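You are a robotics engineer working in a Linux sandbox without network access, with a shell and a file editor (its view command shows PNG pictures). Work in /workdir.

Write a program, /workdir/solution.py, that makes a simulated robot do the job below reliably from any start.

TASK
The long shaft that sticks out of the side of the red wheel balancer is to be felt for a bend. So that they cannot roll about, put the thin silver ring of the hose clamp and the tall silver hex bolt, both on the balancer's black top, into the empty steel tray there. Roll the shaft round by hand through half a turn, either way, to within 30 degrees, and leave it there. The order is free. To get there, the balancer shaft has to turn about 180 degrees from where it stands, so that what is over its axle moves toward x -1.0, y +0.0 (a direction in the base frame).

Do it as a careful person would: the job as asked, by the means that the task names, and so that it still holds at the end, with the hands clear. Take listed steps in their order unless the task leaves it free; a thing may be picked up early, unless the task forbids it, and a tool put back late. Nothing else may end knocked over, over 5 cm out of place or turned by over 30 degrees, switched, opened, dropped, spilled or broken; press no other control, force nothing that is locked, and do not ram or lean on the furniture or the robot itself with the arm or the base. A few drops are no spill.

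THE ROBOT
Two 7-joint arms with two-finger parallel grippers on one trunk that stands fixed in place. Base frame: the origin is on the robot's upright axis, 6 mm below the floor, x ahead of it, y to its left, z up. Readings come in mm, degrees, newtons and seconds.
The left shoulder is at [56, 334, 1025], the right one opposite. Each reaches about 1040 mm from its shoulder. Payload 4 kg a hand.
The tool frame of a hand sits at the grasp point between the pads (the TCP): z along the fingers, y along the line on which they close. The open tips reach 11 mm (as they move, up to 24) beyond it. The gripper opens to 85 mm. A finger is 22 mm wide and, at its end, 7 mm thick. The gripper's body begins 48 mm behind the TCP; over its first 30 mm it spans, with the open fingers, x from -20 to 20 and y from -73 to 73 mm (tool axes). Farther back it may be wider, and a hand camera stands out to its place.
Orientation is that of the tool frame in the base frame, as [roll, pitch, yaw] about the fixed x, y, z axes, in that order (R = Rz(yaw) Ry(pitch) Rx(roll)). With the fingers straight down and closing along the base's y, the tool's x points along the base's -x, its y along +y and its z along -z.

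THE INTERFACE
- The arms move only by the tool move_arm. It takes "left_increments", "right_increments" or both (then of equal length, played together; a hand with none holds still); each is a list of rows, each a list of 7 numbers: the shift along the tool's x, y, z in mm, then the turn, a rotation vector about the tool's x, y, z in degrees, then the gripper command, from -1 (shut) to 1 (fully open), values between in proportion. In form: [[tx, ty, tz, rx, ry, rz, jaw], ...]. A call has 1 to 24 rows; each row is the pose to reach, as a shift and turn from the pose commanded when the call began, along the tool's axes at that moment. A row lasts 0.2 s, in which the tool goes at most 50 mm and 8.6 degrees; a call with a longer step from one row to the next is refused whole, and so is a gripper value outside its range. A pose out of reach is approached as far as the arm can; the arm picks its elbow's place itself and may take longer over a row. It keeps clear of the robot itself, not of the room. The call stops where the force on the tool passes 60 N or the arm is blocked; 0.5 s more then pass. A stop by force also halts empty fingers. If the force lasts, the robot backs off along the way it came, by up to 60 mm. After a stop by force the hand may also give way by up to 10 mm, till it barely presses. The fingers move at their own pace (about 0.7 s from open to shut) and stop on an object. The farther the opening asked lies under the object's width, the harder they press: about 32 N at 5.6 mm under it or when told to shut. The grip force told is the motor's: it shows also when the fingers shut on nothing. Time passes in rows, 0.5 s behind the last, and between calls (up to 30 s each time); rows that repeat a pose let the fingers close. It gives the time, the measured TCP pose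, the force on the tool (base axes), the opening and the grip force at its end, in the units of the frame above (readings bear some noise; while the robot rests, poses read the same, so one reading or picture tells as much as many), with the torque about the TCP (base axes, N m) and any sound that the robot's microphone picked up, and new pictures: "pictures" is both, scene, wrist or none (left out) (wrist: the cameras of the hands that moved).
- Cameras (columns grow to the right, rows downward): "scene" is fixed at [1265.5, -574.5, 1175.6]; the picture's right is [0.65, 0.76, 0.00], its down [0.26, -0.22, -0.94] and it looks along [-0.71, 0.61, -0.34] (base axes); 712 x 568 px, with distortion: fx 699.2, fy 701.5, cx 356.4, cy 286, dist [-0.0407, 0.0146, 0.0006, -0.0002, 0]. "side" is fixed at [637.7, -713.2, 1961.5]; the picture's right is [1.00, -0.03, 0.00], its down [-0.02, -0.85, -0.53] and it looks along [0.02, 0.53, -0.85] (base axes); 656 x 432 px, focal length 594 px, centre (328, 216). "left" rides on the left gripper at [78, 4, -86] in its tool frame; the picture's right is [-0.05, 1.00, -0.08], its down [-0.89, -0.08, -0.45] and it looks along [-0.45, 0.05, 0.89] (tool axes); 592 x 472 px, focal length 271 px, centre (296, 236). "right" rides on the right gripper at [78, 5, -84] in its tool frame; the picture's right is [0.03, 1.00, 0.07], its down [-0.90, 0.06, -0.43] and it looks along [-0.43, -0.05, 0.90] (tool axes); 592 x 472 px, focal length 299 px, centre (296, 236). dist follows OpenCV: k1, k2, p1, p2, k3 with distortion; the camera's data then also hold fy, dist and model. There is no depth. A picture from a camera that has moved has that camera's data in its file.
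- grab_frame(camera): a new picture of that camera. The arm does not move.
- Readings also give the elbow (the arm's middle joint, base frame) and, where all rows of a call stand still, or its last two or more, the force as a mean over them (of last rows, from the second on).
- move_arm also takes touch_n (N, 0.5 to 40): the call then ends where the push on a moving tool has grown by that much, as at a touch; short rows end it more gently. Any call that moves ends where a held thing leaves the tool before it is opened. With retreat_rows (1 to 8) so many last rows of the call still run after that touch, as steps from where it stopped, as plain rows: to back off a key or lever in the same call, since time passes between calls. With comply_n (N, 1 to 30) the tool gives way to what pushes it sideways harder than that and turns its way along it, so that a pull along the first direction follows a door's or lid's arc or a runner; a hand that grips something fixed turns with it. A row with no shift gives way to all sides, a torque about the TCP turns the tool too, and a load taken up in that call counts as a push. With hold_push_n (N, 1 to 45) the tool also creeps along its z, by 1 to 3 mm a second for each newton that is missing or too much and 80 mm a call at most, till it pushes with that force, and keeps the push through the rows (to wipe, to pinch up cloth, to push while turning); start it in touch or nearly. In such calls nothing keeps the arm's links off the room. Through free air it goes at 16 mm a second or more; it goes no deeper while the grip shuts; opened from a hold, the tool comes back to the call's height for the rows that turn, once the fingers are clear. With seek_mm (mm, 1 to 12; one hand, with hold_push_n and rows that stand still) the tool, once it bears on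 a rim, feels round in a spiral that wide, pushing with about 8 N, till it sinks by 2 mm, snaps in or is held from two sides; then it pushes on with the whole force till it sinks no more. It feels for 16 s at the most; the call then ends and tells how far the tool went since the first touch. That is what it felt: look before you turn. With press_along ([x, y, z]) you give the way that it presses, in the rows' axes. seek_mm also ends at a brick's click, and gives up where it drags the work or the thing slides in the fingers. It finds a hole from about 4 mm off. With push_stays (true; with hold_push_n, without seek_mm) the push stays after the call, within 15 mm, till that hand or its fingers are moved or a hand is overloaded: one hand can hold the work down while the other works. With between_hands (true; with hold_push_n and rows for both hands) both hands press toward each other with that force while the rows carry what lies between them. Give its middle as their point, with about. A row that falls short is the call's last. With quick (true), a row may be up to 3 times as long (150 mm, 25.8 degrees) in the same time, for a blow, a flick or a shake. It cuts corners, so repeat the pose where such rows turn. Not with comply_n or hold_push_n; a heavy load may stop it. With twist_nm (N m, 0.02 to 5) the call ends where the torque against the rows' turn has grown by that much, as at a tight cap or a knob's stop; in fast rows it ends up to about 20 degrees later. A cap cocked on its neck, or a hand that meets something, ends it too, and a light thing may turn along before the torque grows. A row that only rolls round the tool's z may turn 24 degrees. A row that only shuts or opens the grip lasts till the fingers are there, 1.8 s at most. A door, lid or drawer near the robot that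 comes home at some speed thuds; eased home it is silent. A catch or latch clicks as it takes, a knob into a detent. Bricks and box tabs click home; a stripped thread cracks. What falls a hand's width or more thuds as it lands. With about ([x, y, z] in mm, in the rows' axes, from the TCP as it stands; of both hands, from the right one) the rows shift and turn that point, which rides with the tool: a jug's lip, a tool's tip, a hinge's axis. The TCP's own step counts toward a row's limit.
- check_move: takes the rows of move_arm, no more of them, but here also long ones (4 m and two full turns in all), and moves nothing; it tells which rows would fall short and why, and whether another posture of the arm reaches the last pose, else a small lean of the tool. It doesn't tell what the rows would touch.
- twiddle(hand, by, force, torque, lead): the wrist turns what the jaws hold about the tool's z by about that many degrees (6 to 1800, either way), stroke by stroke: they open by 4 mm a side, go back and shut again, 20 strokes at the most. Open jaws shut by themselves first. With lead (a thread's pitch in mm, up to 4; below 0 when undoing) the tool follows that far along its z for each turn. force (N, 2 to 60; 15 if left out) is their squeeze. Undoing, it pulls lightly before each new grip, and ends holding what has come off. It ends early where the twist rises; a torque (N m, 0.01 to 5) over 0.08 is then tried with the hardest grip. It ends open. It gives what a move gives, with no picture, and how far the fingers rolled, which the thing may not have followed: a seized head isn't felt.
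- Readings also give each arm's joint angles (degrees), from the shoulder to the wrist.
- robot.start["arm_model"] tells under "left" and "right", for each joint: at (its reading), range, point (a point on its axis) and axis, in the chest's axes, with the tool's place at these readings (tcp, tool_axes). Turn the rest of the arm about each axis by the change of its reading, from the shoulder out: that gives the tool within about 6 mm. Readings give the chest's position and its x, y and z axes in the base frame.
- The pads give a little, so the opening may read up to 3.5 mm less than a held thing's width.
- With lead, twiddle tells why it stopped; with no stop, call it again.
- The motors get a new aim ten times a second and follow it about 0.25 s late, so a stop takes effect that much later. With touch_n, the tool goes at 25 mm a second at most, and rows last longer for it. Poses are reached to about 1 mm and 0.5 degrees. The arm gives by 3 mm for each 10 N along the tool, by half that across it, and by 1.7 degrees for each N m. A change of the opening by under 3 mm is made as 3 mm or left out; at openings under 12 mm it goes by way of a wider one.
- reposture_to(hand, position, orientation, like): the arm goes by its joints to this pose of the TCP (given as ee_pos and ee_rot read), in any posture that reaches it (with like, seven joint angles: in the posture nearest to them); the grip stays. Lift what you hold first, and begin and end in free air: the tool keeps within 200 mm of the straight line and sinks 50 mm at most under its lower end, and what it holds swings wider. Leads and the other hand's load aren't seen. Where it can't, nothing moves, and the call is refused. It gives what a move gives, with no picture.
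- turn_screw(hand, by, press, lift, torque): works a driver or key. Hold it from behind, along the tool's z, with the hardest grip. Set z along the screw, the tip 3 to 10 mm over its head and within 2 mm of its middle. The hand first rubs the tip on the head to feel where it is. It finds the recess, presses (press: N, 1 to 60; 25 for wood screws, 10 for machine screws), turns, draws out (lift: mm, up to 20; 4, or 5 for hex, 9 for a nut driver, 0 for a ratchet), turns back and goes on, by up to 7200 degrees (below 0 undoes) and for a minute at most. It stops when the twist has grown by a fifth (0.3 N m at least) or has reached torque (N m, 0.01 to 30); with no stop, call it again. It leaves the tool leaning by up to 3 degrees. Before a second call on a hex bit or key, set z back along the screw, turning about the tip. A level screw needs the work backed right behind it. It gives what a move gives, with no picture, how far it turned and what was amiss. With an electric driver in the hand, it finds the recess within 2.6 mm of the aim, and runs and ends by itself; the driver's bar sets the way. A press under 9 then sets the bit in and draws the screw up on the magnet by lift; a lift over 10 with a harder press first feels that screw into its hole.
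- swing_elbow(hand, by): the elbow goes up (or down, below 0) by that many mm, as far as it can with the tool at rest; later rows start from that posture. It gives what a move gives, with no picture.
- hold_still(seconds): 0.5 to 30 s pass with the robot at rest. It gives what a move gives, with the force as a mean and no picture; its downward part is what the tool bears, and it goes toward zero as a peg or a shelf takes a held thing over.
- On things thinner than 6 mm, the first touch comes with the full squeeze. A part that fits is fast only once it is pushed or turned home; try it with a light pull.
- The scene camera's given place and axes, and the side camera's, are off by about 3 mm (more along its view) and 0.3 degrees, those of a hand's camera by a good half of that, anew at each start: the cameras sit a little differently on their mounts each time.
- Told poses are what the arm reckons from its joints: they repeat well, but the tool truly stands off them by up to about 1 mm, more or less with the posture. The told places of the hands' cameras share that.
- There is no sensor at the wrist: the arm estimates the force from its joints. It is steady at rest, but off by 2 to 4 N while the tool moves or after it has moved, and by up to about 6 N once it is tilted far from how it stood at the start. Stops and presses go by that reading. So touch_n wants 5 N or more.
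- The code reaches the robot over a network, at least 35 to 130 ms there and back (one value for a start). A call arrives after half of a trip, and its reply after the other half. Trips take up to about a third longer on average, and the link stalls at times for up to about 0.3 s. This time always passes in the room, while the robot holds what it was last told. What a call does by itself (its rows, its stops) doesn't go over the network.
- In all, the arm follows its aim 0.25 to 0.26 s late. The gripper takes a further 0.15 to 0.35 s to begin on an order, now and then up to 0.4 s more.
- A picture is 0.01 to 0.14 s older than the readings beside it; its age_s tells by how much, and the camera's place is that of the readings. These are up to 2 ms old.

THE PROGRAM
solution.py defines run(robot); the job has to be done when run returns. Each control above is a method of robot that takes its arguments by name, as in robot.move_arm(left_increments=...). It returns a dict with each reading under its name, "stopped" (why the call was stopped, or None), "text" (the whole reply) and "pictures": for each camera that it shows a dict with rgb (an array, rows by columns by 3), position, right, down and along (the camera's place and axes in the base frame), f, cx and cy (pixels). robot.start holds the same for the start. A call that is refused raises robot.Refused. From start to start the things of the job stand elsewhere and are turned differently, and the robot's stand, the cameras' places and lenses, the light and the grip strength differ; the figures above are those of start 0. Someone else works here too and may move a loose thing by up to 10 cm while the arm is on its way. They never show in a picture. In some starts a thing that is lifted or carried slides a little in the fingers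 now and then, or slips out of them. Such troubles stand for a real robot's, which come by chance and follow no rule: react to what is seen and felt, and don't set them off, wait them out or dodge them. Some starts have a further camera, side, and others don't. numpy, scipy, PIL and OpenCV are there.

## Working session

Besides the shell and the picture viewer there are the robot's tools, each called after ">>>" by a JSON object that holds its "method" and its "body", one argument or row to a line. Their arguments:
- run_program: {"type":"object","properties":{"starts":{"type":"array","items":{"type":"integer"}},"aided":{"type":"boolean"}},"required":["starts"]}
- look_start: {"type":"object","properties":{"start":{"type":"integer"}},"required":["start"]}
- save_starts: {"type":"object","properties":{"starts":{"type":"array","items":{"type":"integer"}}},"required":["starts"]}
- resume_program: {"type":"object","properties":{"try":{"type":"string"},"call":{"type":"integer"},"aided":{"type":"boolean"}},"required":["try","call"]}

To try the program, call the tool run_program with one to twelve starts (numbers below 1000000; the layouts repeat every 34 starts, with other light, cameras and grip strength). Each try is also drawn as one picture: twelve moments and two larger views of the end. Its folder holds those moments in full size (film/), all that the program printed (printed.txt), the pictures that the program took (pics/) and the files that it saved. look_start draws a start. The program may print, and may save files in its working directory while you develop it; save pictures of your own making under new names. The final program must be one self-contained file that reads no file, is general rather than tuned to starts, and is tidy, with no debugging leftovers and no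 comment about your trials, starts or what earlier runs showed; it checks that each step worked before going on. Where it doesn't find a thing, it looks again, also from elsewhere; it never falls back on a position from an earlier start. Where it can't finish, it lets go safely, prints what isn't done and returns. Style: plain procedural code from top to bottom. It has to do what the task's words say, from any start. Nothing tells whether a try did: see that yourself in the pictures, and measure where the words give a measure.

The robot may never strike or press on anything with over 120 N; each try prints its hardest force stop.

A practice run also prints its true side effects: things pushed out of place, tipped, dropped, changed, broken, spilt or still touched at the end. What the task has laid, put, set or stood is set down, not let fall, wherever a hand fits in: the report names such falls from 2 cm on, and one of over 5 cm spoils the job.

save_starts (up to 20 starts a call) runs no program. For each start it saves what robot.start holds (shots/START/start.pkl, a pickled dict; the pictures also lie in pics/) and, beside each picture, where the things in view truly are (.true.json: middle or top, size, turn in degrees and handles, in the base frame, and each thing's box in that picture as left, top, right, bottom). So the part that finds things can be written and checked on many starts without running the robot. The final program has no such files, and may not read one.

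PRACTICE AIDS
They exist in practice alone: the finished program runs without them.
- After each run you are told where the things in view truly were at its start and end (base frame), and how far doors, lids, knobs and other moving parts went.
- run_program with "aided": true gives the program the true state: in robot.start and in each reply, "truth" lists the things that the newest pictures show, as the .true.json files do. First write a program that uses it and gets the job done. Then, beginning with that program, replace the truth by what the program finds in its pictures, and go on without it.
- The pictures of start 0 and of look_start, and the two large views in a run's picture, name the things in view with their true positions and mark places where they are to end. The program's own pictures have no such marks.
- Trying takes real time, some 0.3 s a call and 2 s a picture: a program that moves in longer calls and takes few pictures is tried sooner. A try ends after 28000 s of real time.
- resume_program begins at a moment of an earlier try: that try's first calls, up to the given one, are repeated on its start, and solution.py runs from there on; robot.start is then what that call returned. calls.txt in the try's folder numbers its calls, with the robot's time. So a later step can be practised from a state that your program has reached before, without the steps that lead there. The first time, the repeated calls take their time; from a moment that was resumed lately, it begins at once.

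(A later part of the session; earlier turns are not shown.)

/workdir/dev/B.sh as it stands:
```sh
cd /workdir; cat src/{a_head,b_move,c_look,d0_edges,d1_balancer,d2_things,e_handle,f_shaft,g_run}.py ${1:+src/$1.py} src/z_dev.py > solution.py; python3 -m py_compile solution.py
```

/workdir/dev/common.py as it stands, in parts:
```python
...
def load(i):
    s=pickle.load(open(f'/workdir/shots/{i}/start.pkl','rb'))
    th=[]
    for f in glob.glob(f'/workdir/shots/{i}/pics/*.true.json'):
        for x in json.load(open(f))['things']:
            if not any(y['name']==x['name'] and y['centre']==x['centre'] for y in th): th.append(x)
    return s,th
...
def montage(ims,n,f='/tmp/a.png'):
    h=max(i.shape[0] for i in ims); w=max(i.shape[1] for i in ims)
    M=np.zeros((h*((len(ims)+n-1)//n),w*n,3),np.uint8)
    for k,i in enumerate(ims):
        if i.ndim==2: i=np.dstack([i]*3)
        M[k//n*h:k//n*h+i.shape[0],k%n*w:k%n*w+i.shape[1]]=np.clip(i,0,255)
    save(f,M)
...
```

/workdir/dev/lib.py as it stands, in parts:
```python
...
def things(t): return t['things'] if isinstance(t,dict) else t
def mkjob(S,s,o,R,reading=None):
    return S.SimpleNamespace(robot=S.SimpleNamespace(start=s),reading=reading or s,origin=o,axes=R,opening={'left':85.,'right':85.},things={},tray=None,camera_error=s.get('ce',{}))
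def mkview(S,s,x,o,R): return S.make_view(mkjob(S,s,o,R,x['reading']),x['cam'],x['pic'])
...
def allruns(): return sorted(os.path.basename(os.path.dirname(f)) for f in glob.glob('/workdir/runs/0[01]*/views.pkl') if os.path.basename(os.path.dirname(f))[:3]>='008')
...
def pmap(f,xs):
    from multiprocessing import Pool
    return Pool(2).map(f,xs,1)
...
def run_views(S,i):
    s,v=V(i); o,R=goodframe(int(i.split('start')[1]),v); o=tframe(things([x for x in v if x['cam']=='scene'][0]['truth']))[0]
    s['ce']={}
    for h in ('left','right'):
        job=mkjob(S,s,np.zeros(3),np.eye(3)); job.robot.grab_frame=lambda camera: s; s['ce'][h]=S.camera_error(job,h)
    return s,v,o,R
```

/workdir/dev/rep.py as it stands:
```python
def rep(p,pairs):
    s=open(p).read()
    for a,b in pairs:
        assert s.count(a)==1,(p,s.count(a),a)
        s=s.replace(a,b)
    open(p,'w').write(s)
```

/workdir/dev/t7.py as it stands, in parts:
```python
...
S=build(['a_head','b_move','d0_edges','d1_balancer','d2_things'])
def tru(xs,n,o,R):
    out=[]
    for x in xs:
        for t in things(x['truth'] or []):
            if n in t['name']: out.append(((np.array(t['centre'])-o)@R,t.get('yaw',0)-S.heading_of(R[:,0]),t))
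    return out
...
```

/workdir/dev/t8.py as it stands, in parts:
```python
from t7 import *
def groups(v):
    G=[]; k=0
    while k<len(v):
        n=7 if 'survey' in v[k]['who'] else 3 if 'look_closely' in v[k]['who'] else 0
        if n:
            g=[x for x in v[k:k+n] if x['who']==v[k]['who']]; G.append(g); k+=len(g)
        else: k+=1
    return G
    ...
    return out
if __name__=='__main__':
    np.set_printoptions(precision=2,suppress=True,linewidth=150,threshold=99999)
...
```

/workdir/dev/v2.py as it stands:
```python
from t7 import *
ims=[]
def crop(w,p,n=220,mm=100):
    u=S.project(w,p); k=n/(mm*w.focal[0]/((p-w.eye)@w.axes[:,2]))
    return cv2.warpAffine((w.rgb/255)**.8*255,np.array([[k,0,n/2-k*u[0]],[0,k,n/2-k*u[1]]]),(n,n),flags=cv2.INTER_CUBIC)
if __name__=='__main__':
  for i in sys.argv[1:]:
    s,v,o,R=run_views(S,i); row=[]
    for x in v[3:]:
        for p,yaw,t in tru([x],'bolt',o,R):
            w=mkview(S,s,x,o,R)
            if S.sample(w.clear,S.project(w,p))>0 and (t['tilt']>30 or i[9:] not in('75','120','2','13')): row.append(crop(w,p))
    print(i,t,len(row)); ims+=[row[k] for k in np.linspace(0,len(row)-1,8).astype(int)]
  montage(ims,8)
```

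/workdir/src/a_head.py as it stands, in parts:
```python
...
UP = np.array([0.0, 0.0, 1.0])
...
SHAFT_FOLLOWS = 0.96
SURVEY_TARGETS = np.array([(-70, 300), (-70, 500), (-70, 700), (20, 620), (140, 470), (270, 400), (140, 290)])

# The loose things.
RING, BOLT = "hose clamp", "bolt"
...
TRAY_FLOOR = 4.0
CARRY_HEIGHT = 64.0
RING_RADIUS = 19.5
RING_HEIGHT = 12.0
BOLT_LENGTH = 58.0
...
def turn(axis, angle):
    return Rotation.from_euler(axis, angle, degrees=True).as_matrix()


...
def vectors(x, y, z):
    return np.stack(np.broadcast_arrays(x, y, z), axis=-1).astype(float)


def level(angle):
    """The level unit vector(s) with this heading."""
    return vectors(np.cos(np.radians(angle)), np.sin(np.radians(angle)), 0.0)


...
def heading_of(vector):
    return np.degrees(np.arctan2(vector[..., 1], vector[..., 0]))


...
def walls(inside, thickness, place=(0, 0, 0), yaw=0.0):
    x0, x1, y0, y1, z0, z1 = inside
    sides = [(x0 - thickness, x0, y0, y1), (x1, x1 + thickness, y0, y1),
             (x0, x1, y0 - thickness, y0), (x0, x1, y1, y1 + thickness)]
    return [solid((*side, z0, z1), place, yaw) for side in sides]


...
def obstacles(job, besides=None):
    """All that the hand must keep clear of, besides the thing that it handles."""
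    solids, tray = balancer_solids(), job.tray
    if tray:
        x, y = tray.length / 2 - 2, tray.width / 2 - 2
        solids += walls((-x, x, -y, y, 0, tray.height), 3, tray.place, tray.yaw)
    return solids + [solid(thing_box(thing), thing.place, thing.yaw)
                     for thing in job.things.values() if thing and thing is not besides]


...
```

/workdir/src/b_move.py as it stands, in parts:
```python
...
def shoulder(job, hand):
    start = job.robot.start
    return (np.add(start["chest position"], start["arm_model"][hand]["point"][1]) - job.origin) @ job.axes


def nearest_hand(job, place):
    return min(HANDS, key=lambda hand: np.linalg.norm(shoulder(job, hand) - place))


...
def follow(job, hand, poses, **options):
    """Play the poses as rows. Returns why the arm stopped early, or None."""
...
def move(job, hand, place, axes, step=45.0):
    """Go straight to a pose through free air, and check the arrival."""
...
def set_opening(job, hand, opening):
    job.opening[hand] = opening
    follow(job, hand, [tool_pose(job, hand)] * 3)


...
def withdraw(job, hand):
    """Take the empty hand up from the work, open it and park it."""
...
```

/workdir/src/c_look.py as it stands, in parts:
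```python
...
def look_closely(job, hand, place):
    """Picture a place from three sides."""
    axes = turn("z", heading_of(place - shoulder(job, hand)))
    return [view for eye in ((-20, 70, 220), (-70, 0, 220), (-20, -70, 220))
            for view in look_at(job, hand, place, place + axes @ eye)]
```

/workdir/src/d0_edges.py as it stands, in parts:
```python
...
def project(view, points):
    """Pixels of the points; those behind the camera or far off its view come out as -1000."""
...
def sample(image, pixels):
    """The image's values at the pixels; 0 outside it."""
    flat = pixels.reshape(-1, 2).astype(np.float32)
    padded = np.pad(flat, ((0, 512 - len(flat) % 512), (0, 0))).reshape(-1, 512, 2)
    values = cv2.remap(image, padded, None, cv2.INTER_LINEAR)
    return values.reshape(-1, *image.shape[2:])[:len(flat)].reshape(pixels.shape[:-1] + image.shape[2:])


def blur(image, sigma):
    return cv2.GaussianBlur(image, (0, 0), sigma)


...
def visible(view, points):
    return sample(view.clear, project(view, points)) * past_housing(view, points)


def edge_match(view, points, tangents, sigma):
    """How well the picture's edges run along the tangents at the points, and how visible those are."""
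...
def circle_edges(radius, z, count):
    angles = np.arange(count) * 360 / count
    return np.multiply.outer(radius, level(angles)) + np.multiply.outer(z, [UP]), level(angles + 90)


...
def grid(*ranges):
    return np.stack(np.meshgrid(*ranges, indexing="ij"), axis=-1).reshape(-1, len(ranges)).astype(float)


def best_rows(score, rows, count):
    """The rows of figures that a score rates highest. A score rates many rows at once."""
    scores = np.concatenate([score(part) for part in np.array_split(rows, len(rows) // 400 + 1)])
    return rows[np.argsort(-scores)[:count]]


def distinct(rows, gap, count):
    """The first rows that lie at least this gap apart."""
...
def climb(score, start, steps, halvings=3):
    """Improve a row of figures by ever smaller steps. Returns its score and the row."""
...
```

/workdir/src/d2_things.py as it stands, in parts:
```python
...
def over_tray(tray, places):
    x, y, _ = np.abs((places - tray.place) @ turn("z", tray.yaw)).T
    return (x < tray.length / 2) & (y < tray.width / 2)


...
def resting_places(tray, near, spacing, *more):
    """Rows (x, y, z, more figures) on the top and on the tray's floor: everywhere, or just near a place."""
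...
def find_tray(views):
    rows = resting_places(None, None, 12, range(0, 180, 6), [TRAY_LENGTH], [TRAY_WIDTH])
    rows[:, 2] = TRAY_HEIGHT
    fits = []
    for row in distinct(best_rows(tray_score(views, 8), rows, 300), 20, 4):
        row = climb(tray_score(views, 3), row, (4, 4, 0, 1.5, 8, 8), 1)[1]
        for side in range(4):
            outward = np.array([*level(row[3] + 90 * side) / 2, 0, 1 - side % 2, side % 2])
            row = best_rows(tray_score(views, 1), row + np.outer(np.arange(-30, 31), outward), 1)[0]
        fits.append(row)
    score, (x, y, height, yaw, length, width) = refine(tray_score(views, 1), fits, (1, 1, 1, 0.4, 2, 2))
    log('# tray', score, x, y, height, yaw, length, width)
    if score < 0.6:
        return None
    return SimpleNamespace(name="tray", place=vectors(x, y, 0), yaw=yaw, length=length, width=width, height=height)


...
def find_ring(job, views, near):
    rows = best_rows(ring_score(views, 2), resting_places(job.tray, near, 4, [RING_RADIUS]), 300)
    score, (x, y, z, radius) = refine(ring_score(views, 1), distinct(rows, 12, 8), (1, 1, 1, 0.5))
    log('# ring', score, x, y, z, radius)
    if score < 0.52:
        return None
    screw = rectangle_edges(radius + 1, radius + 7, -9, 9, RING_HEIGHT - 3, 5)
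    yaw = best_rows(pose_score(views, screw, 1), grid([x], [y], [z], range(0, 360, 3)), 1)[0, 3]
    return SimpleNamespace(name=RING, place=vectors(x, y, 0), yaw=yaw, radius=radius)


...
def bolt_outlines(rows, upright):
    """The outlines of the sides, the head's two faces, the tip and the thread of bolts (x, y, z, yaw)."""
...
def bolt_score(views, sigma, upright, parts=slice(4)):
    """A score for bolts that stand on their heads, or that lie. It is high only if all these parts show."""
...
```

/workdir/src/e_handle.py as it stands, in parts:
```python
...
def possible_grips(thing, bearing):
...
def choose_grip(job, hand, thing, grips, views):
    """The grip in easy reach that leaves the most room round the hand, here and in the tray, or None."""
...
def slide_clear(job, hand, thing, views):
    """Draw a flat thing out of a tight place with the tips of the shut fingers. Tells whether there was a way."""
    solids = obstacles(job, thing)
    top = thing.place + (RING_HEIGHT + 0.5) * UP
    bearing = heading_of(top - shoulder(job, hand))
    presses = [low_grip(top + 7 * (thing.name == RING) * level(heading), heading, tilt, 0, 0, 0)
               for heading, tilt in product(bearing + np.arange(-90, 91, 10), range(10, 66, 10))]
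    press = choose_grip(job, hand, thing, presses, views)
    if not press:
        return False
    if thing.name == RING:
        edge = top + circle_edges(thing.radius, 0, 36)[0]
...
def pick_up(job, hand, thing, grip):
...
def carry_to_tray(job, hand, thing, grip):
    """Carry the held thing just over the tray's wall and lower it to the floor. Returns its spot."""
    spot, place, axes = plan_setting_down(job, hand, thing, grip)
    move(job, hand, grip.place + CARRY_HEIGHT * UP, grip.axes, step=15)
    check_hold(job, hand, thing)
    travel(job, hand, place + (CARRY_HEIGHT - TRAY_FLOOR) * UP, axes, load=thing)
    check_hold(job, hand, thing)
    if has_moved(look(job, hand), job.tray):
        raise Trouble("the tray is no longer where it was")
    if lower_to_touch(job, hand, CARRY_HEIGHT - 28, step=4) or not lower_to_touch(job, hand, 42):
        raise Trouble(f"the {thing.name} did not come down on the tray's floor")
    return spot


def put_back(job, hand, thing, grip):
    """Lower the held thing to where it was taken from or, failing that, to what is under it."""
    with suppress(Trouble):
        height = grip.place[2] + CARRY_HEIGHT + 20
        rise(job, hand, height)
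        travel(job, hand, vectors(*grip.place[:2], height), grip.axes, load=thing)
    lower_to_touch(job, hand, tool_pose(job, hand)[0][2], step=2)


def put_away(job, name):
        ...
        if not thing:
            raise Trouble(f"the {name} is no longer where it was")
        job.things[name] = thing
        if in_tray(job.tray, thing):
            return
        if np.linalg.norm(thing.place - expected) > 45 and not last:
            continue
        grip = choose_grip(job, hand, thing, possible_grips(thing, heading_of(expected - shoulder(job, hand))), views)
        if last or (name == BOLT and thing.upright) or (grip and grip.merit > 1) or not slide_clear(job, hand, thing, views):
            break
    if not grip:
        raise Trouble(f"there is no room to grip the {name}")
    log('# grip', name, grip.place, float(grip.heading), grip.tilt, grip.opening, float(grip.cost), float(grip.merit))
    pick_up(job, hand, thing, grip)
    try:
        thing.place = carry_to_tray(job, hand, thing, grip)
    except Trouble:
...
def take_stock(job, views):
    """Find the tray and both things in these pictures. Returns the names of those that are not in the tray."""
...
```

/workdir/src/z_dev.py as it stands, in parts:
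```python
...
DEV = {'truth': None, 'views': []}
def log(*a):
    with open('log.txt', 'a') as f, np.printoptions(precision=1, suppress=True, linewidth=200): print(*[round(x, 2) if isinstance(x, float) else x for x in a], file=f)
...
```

```bash
cd /workdir/dev; export OMP_NUM_THREADS=1; cat > sl.py <<'E'
import re,glob,sys,numpy as np
for f in sorted(sum((glob.glob(f'/workdir/runs/{a}*/log.txt') for a in sys.argv[1:]),[])):
    out=f.split('/')[3].replace('start',''); L=open(f).read().split('\n'); T0=None
    for l in L:
        if 'PIC' in l:
            T={a:(b,c) for a,b,c in eval(l[l.index('['):])}
            if 'look<pick_up' in l: T0=T; W=[]
            if 'look<carry' in l and T0:
                n=min((k for k in ('clamp',' bolt') if k in T and k in T0),key=lambda k:np.linalg.norm(np.subtract(T[k][0],p)))
                out+=' | %s %.0f t%d %s'%(n.strip()[0],(T[n][0][2]-p[2])-(T0[n][0][2]-pg[2]),T[n][1],'/'.join(W[-3:]))
        elif l[:1].isdigit():
            p=eval(re.search(r'\[[^]]*\]',l).group()); 
            if T0: W.append(re.search(r' w (\S+)',l).group(1))
            if 'set_opening<pick_up' in l: pg=p
            if 'left the tool' in l: out+=' | LOST %s %s'%(l.split()[3][:11],'/'.join(W[-3:]))
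    print(out)
E
python3 sl.py 008 009 010 011 012
```

```text
008_70 | c 0 t0 38.4/38.4/38.4 | b 0 t0 11.6/11.6/11.6
008_75 | c 1 t2 40.6/40.6/40.6 | LOST move<carry_ 40.6/12.1/1.2 | LOST move<carry_ 39.8/12.1/1.2
008_84 | LOST set_opening 63.3/63.3/29.3 | b 0 t0 12.0/12.0/11.6 | c 2 t7 38.8/38.8/38.8
008_92 | c 0 t0 38.8/38.8/38.8 | b 0 t0 10.4/10.4/10.4
008_97 | c 0 t0 50.8/50.8/50.8 | b -1 t0 11.6/11.6/11.6
009_102 | c 0 t0 39.7/39.7/39.7 | b 0 t0 11.5/11.5/11.5
009_103 | c -0 t2 42.1/42.1/42.1 | b 0 t0 11.2/11.2/10.9
009_104 | c -0 t0 38.4/38.4/38.4 | b 1 t1 11.6/11.6/11.6
009_105 | c -1 t1 50.1/49.6/49.6 | b -18 t52 12.0/11.5/10.4
009_106 | c -2 t2 36.8/36.8/36.8 | b -0 t0 10.4/10.4/10.4
009_107 | c -0 t0 40.7/40.7/40.7 | b -0 t0 10.5/10.5/10.5
009_108 | b -0 t0 11.6/11.6/11.6 | LOST set_opening 63.4/63.4/27.7 | LOST set_opening 62.0/62.0/27.7
009_109 | c 0 t1 40.5/40.5/40.1 | b 0 t0 12.0/12.0/12.0
009_110 | c 1 t9 39.9/39.9/39.9 | b 0 t0 12.2/12.2/12.2
009_111 | c 1 t3 42.8/42.8/42.8 | b -0 t1 10.5/10.5/10.5
009_126 | c 1 t0 38.8/38.8/38.8 | b 1 t0 10.5/10.5/10.5
009_135 | b -1 t0 11.6/11.6/11.6 | c 2 t0 39.2/39.2/39.2
010_105 | c -0 t0 50.7/50.7/50.4 | b -18 t0 12.0/11.5/11.5
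010_108 | c 0 t0 36.3/36.3/36.3 | b 0 t1 11.6/11.6/11.6
010_115 | c -0 t1 41.2/41.2/41.2 | b 0 t0 11.2/11.2/11.2
010_120 | c 0 t0 40.0/40.0/40.0 | LOST move<carry_ 40.0/11.6/0.0
010_127 | c 0 t0 46.4/46.4/46.4 | b 1 t0 11.1/11.1/11.1
010_129 | c 0 t0 46.2/46.2/46.2 | b 0 t0 10.5/10.5/10.5
010_132 | b -0 t0 11.1/10.8/10.8 | c -1 t1 39.2/39.2/39.2
010_134 | c -0 t0 46.8/46.8/46.8 | b -0 t0 11.5/11.5/11.5
011_136 | c 0 t0 40.0/40.0/40.0 | b 0 t1 11.9/11.9/11.9
011_138 | c 0 t0 38.4/38.4/38.4
011_143 | c 1 t4 40.3/40.3/39.5 | b -17 t0 12.2/11.8/11.8
011_149 | c -1 t0 40.9/40.9/40.9
012_137 | c 0 t0 42.9/42.9/42.9 | b 0 t0 10.3/10.3/10.3
012_138 | c -0 t0 38.4/38.4/38.4
012_139 | c -1 t0 50.8/50.8/50.8 | b 0 t0 12.0/12.0/12.0
012_140 | c 0 t0 37.2/37.2/37.2 | b -0 t0 10.3/10.3/10.3
012_141 | c -0 t0 40.8/40.8/40.8 | LOST move<travel 11.6/10.5/0.0 | LOST move<travel 11.9/11.9/0.0 | b -1 t95 58.5/58.5/58.5
012_142 | c -0 t1 36.4/36.4/36.4 | b 0 t0 11.9/11.9/11.5
012_149 | b 0 t94 11.9/11.9/11.9 | c -0 t1 41.6/41.6/41.6
012_154 | b 0 t0 11.6/11.6/11.6 | c -0 t1 39.6/39.6/39.6
```

```bash
cd /workdir/dev; export OMP_NUM_THREADS=1
cat > c1.py <<'E'
from t8 import *
def one(i):
    s,v,o,R=run_views(S,i); out=[]; done=[]; job=mkjob(S,s,o,R); G=groups(v); idx={id(x):k for k,x in enumerate(v)}
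    for g in G:
        T=tru(g,'bolt',o,R); Tt=tru(v[:idx[id(g[-1])]+1],'tray',o,R)[-1]; Tr=tru(v[:idx[id(g[-1])]+1],'clamp',o,R)[-1]
        if not T: T=tru(v[:idx[id(g[-1])]+1],'bolt',o,R)[-1:]
        if np.linalg.norm(T[0][0]-T[-1][0])>3: continue
        W=[mkview(S,s,y,o,R) for y in g]; p,yaw,x=T[-1]; up=x['tilt']<30
        job.tray=S.SimpleNamespace(place=Tt[0]*(1,1,0),yaw=Tt[1],length=Tt[2]['size'][0],width=Tt[2]['size'][1])
        near=None
        if len(g)<7:
            r=g[len(g)//2]['reading']; h=g[0]['cam']; d=R.T@S.turn('xyz',r[h+'_ee_rot'])@S.BEST_SIGHT; e=W[len(g)//2].eye; near=e-d*e[2]/d[2]
        key=(len(g),*np.round(p/20),*np.round(W[0].eye/15),*np.round(Tr[0]/20))
        if key in done: continue
        done.append(key)
        f=lambda sg: S.bolt_score(W,sg,True)
        c=[S.climb(f(1),r,(1,1,0,0),1)[1] for r in S.distinct(S.best_rows(f(2),S.resting_places(job.tray,near,4,[0]),300),12,8)]
        out.append(dict(run=i,ks=[idx[id(y)] for y in g],near=near,tray=job.tray,bolt=p,up=up,ring=Tr[0]-4*S.level(Tr[1]),c=np.array(c)))
    return out
if __name__=='__main__':
    D=sum(pmap(one,allruns()),[]); pickle.dump(D,open('/tmp/D.pkl','wb')); print(len(D))
E
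time python3 c1.py
cat > c2.py <<'E'
from t8 import *
D=pickle.load(open('/tmp/D.pkl','rb'))
def one(i):
    s,v,o,R=run_views(S,i); out=[]
    for n,d in enumerate(D):
        if d['run']!=i: continue
        W=[mkview(S,s,v[k],o,R) for k in d['ks']]; c=d['c']; lab=d['up']&(np.linalg.norm((c[:,:3]-d['bolt'])[:,:2],axis=1)<5); amb=d['up']&~lab&(np.linalg.norm((c[:,:3]-d['bolt'])[:,:2],axis=1)<25)
        M=np.array([[np.mean(S.edge_match(w,*ol(w.eye),1),axis=-1) for w in W] for ol in S.bolt_outlines(c,True)[:4]]) # part,view,2,cand
        P=c[:,None,:3]+S.circle_edges(17,6,24)[0]
        b=np.array([np.where(S.visible(w,P)>.5,S.sample(w.bright,S.project(w,P)),np.inf) for w in W]).min(0); b=np.where(np.isfinite(b),b,0).max(1)
        e=np.array([np.where(S.visible(w,P)>.5,S.sample(S.blur(np.linalg.norm(w.edges,axis=2),1.5),S.project(w,P)),np.inf) for w in W]).min(0); e=np.where(np.isfinite(e),e,0).max(1)
        out+=[(n,lab[k],M[...,k],b[k],e[k],c[k]) for k in range(len(c)) if not amb[k]]
    return out
if __name__=='__main__': pickle.dump(sum(pmap(one,sorted({d['run'] for d in D})),[]),open('/tmp/F.pkl','wb'))
E
python3 c2.py
cat > c3.py <<'E'
from lib import *
D=pickle.load(open('/tmp/D.pkl','rb')); F=pickle.load(open('/tmp/F.pkl','rb'))
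np.set_printoptions(precision=2,suppress=True,linewidth=170)
def base(M,l=1.5): return np.sqrt(np.maximum(M[:,:,0].sum(1)/np.maximum(M[:,:,1].sum(1),l),0))
def pv(M,l=1.5): return (np.sqrt(np.maximum(M[:,:,0]*M[:,:,1],0)).sum(1)/np.maximum(M[:,:,1].sum(1),l))
A={'base':lambda M,b,e:base(M).mean()**2,'pv':lambda M,b,e:pv(M).mean()**2,'pvw':lambda M,b,e:(pv(M)@[.3,.1,.2,.4])**2,'geo':lambda M,b,e:np.prod(pv(M)**[.3,.1,.25,.35])**2,
'b':lambda M,b,e:-b,'e':lambda M,b,e:-e,'base-b':lambda M,b,e:base(M).mean()**2-.3*np.clip(b-.2,0,.5),'geo-b':lambda M,b,e:np.prod(pv(M)**[.3,.1,.25,.35])**2-.3*np.clip(b-.2,0,.5),'geo0':lambda M,b,e:np.prod(base(M)**[.3,.1,.25,.35])**2}
for k,f in A.items():
    for close in (0,1):
        G=[x for x in F if (D[x[0]]['near'] is not None)==close and not (close and x[1] and np.linalg.norm((D[x[0]]['near']-x[5][:3]))>90)]; sc=np.array([f(*x[2:5]) for x in G]); l=np.array([x[1] for x in G])
        print(k,close,l.sum(),np.sort(sc[l])[:7],np.sort(sc[~l])[::-1][:7])
E
python3 c3.py
```

```text
277
base 0 71 [0.28 0.31 0.31 0.34 0.34 0.35 0.36] [0.39 0.38 0.37 0.37 0.34 0.33 0.33]
base 1 75 [0.35 0.36 0.36 0.38 0.38 0.38 0.38] [0.37 0.33 0.33 0.32 0.32 0.31 0.3 ]
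pv 0 71 [0.19 0.21 0.22 0.23 0.24 0.24 0.27] [0.36 0.34 0.32 0.32 0.31 0.31 0.3 ]
pv 1 75 [0.31 0.34 0.35 0.35 0.37 0.37 0.37] [0.31 0.29 0.29 0.28 0.28 0.28 0.27]
pvw 0 71 [0.16 0.18 0.19 0.21 0.24 0.24 0.25] [0.29 0.29 0.26 0.25 0.25 0.24 0.24]
pvw 1 75 [0.31 0.35 0.37 0.37 0.37 0.37 0.37] [0.26 0.24 0.24 0.23 0.22 0.21 0.21]
geo 0 71 [0.16 0.18 0.18 0.21 0.24 0.24 0.24] [0.29 0.28 0.25 0.24 0.24 0.24 0.23]
geo 1 75 [0.3  0.35 0.35 0.36 0.37 0.37 0.37] [0.26 0.24 0.23 0.22 0.21 0.21 0.2 ]
b 0 71 [-1.02 -0.97 -0.93 -0.92 -0.91 -0.88 -0.83] [0.18 0.18 0.14 0.12 0.09 0.09 0.09]
b 1 75 [-0.89 -0.84 -0.14 -0.14 -0.13 -0.13 -0.12] [0.08 0.07 0.04 0.04 0.04 0.03 0.03]
e 0 71 [-0.86 -0.83 -0.8  -0.79 -0.78 -0.77 -0.76] [-0.15 -0.21 -0.36 -0.4  -0.41 -0.41 -0.43]
e 1 75 [-0.76 -0.69 -0.68 -0.6  -0.58 -0.56 -0.56] [-0.1  -0.14 -0.16 -0.16 -0.18 -0.18 -0.18]
base-b 0 71 [0.13 0.16 0.16 0.19 0.21 0.22 0.22] [0.24 0.24 0.23 0.22 0.22 0.22 0.22]
base-b 1 75 [0.32 0.34 0.35 0.36 0.36 0.38 0.38] [0.23 0.23 0.23 0.22 0.22 0.22 0.22]
geo-b 0 71 [0.01 0.03 0.03 0.06 0.09 0.09 0.12] [0.18 0.17 0.17 0.16 0.16 0.16 0.16]
geo-b 1 75 [0.3  0.31 0.32 0.35 0.35 0.36 0.37] [0.22 0.17 0.16 0.15 0.15 0.15 0.15]
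geo0 0 71 [0.23 0.26 0.26 0.28 0.31 0.33 0.35] [0.34 0.33 0.33 0.32 0.28 0.28 0.27]
geo0 1 75 [0.35 0.37 0.37 0.38 0.38 0.38 0.39] [0.34 0.28 0.27 0.26 0.26 0.25 0.25]
real	2m11.963s
user	4m16.757s
sys	0m2.479s
```

```bash
cd /workdir/dev; export OMP_NUM_THREADS=1; cat > v4.py <<'E'
from v2 import *
D=pickle.load(open('/tmp/D.pkl','rb')); ims=[]
def add(d,p):
    s,v,o,R=run_views(S,d['run']); W=[mkview(S,s,v[k],o,R) for k in d['ks']]; W=[w for w in W if S.visible(w,p)>0][:3]
    for w in (W*3)[:3]: ims.append(crop(w,p,220,90))
    w=W[0]; w.rgb=np.dstack([np.linalg.norm(w.edges,axis=2)*255]*3); ims.append(crop(w,p,220,90))
f=lambda r,c:[d for d in D if d['run']==r and (d['near'] is not None)==c][-1]
d=f('012_start149',0); add(d,d['ring']); add(d,d['bolt'])
d=f('012_start138',0); add(d,d['ring'])
d=f('012_start141',1); add(d,d['bolt']); d=f('012_start141',0); add(d,d['bolt'])
d=f('009_start105',0); add(d,d['bolt'])
L=[d for d in D if d['run']=='012_start141' and d['near'] is None and not d['up']]; add(L[2],L[2]['bolt']); add(L[3],L[3]['bolt']); print([d['bolt'].round() for d in L])
montage(ims,8)
E
python3 v4.py
```

```text
[array([ 65., 263.,   8.]), array([ 53., 304.,   9.]), array([ 53., 304.,   9.]), array([ 53., 304.,   9.]), array([ 53., 304.,   9.]), array([-35., 295.,  11.])]
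```

View /tmp/a.png

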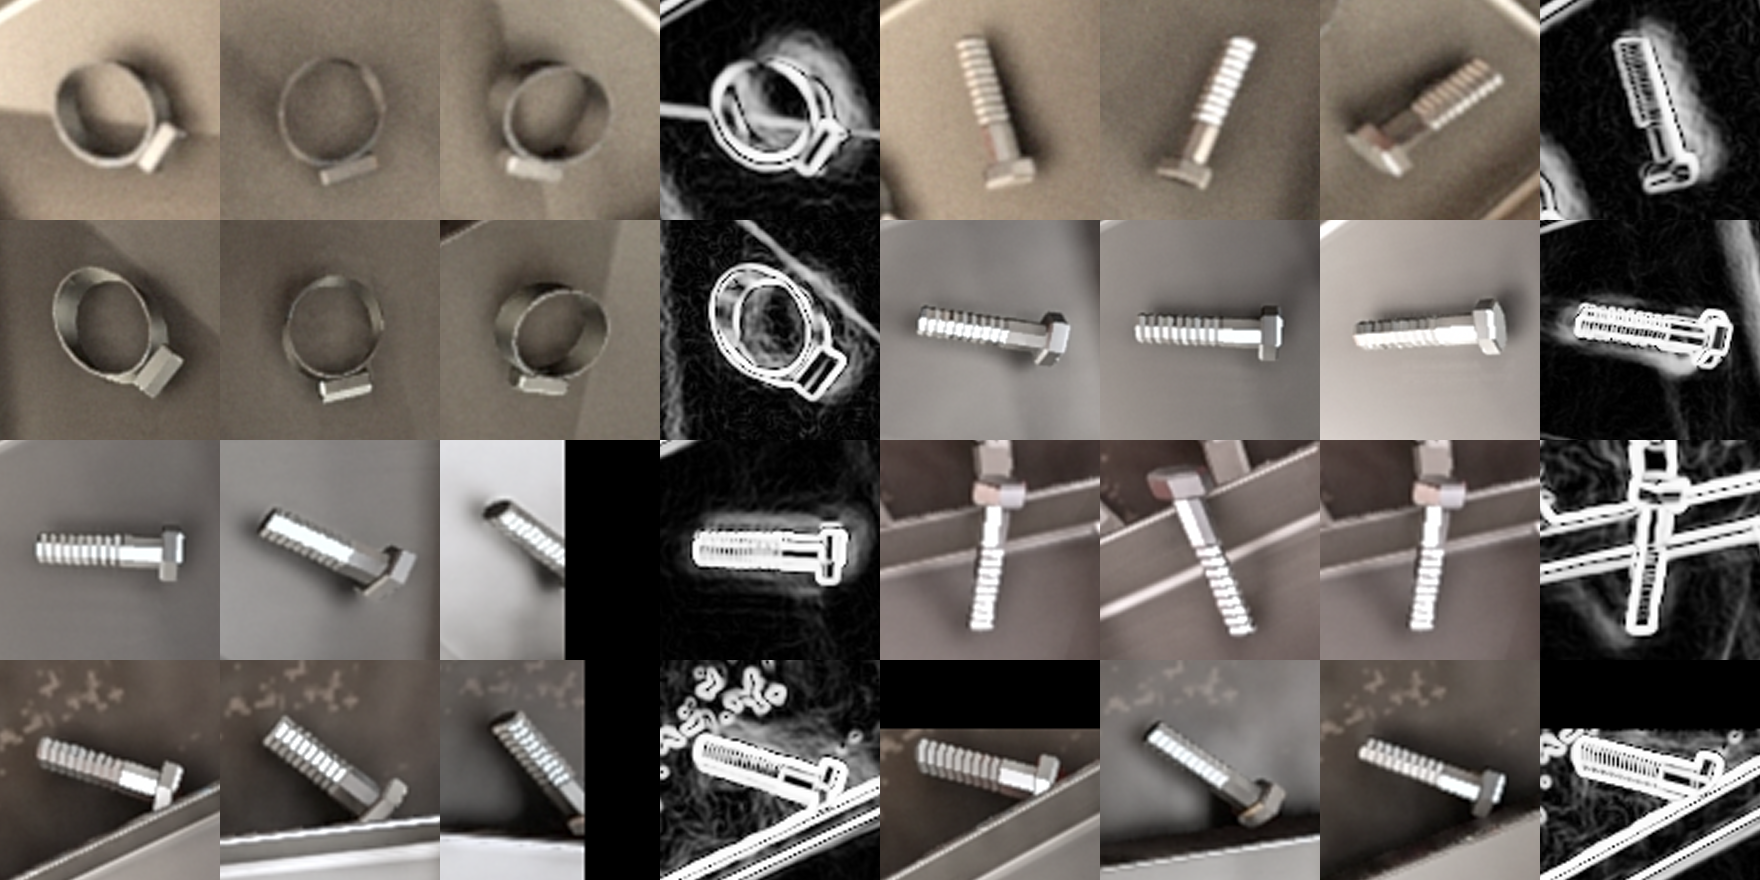

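```bash
cd /workdir/dev; export OMP_NUM_THREADS=1; python3 - <<'E'
from rep import rep
rep('../src/a_head.py',[("CARRY_HEIGHT = 64.0","CARRY_HEIGHT = {RING: 53.0, BOLT: 76.0}"),
("(140, 470), (270, 400), (140, 290)])","\n                           (140, 470), (290, 470), (290, 310), (140, 290)])"),("(20, 620), \n","(20, 620),\n")])
rep('../src/d2_things.py',[('''SimpleNamespace(name="tray", place=vectors(x, y, 0), yaw=yaw, length=length, width=width, height=height)''','''SimpleNamespace(name="tray", place=vectors(x, y, 0), yaw=yaw, length=length, width=width, height=height)''')])
rep('../src/a_head.py',[("walls((-x, x, -y, y, 0, tray.height), 3,","walls((-x, x, -y, y, 0, tray.height + 2), 4,")])
rep('../src/e_handle.py',[("    move(job, hand, grip.place + CARRY_HEIGHT * UP,","    height = CARRY_HEIGHT[thing.name]\n    move(job, hand, grip.place + height * UP,"),
("(CARRY_HEIGHT - TRAY_FLOOR)","(height - TRAY_FLOOR)"),("CARRY_HEIGHT - 28,","height - 28,"),("CARRY_HEIGHT + 20","CARRY_HEIGHT[thing.name] + 15"),
("top = thing.place + (RING_HEIGHT + 0.5) * UP","top = thing.place + (BOLT_LENGTH if thing.upright else RING_HEIGHT) * UP"),
("Draw a flat thing out","Draw a thing out"),
("if last or (name == BOLT and thing.upright) or (grip and grip.merit > 1) or","if last or (grip and (grip.merit > 1 or thing.upright)) or")])
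rep('../src/d2_things.py',[("yaw=yaw, radius=radius)","yaw=yaw, upright=False, radius=radius)")])
rep('t8.py',[("n=7 if 'survey' in v[k]['who']","n=NS(v) if 'survey' in v[k]['who']"),("def groups(v):","def NS(v): return max(7,sum('survey<find_balancer' in x['who'] for x in v))\ndef groups(v):")])
E
cat > ../src/x_topple.py <<'E'


_pta = put_things_away
def put_things_away(job, views=None):
    if views:
        take_stock(job, views); b = job.things[BOLT]; hand = nearest_hand(job, b.place)
        vs = look_closely(job, hand, b.place)
        g = choose_grip(job, hand, b, possible_grips(b, heading_of(b.place - shoulder(job, hand))), vs)
        rng = np.random.default_rng(int(abs(job.origin[2]) * 1000))
        try:
            pick_up(job, hand, b, g); set_opening(job, hand, 24)
            d = level(g.heading + rng.choice([-1, 1]) * rng.uniform(90, 110))
            move(job, hand, g.place + 25 * UP, g.axes)
            follow(job, hand, [(g.place + 25 * UP + s * d, g.axes) for s in (15, 40)] + [(g.place + 60 * UP + 40 * d, g.axes)])
        except Trouble as e: print(e)
        withdraw(job, hand)
    return _pta(job)
def roll_shaft(job): job.rolled = 180
def find_bolt(job, views, near):
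    t = [t for x in DEV['views'] for t in (x['truth']['things'] if isinstance(x['truth'], dict) else x['truth'] or []) if 'bolt' in t['name']][-1]
    p = (np.array(t['centre']) - job.origin) @ job.axes; up = t['tilt'] < 30
    rows = grid(p[0] + np.arange(-3, 4), p[1] + np.arange(-3, 4), [4 * over_tray(job.tray, p)], [0] if up else range(0, 360, 5))
    row = best_rows(bolt_score(views, 1, up), rows, 1)[0]
    return SimpleNamespace(name=BOLT, place=row[:3] * (1, 1, 0), yaw=row[3], upright=up)
E
sed -i 's/if score < 0.52:/if score < 0.47:/' ../src/d2_things.py; bash B.sh x_topple
```

```text
(no output)
```

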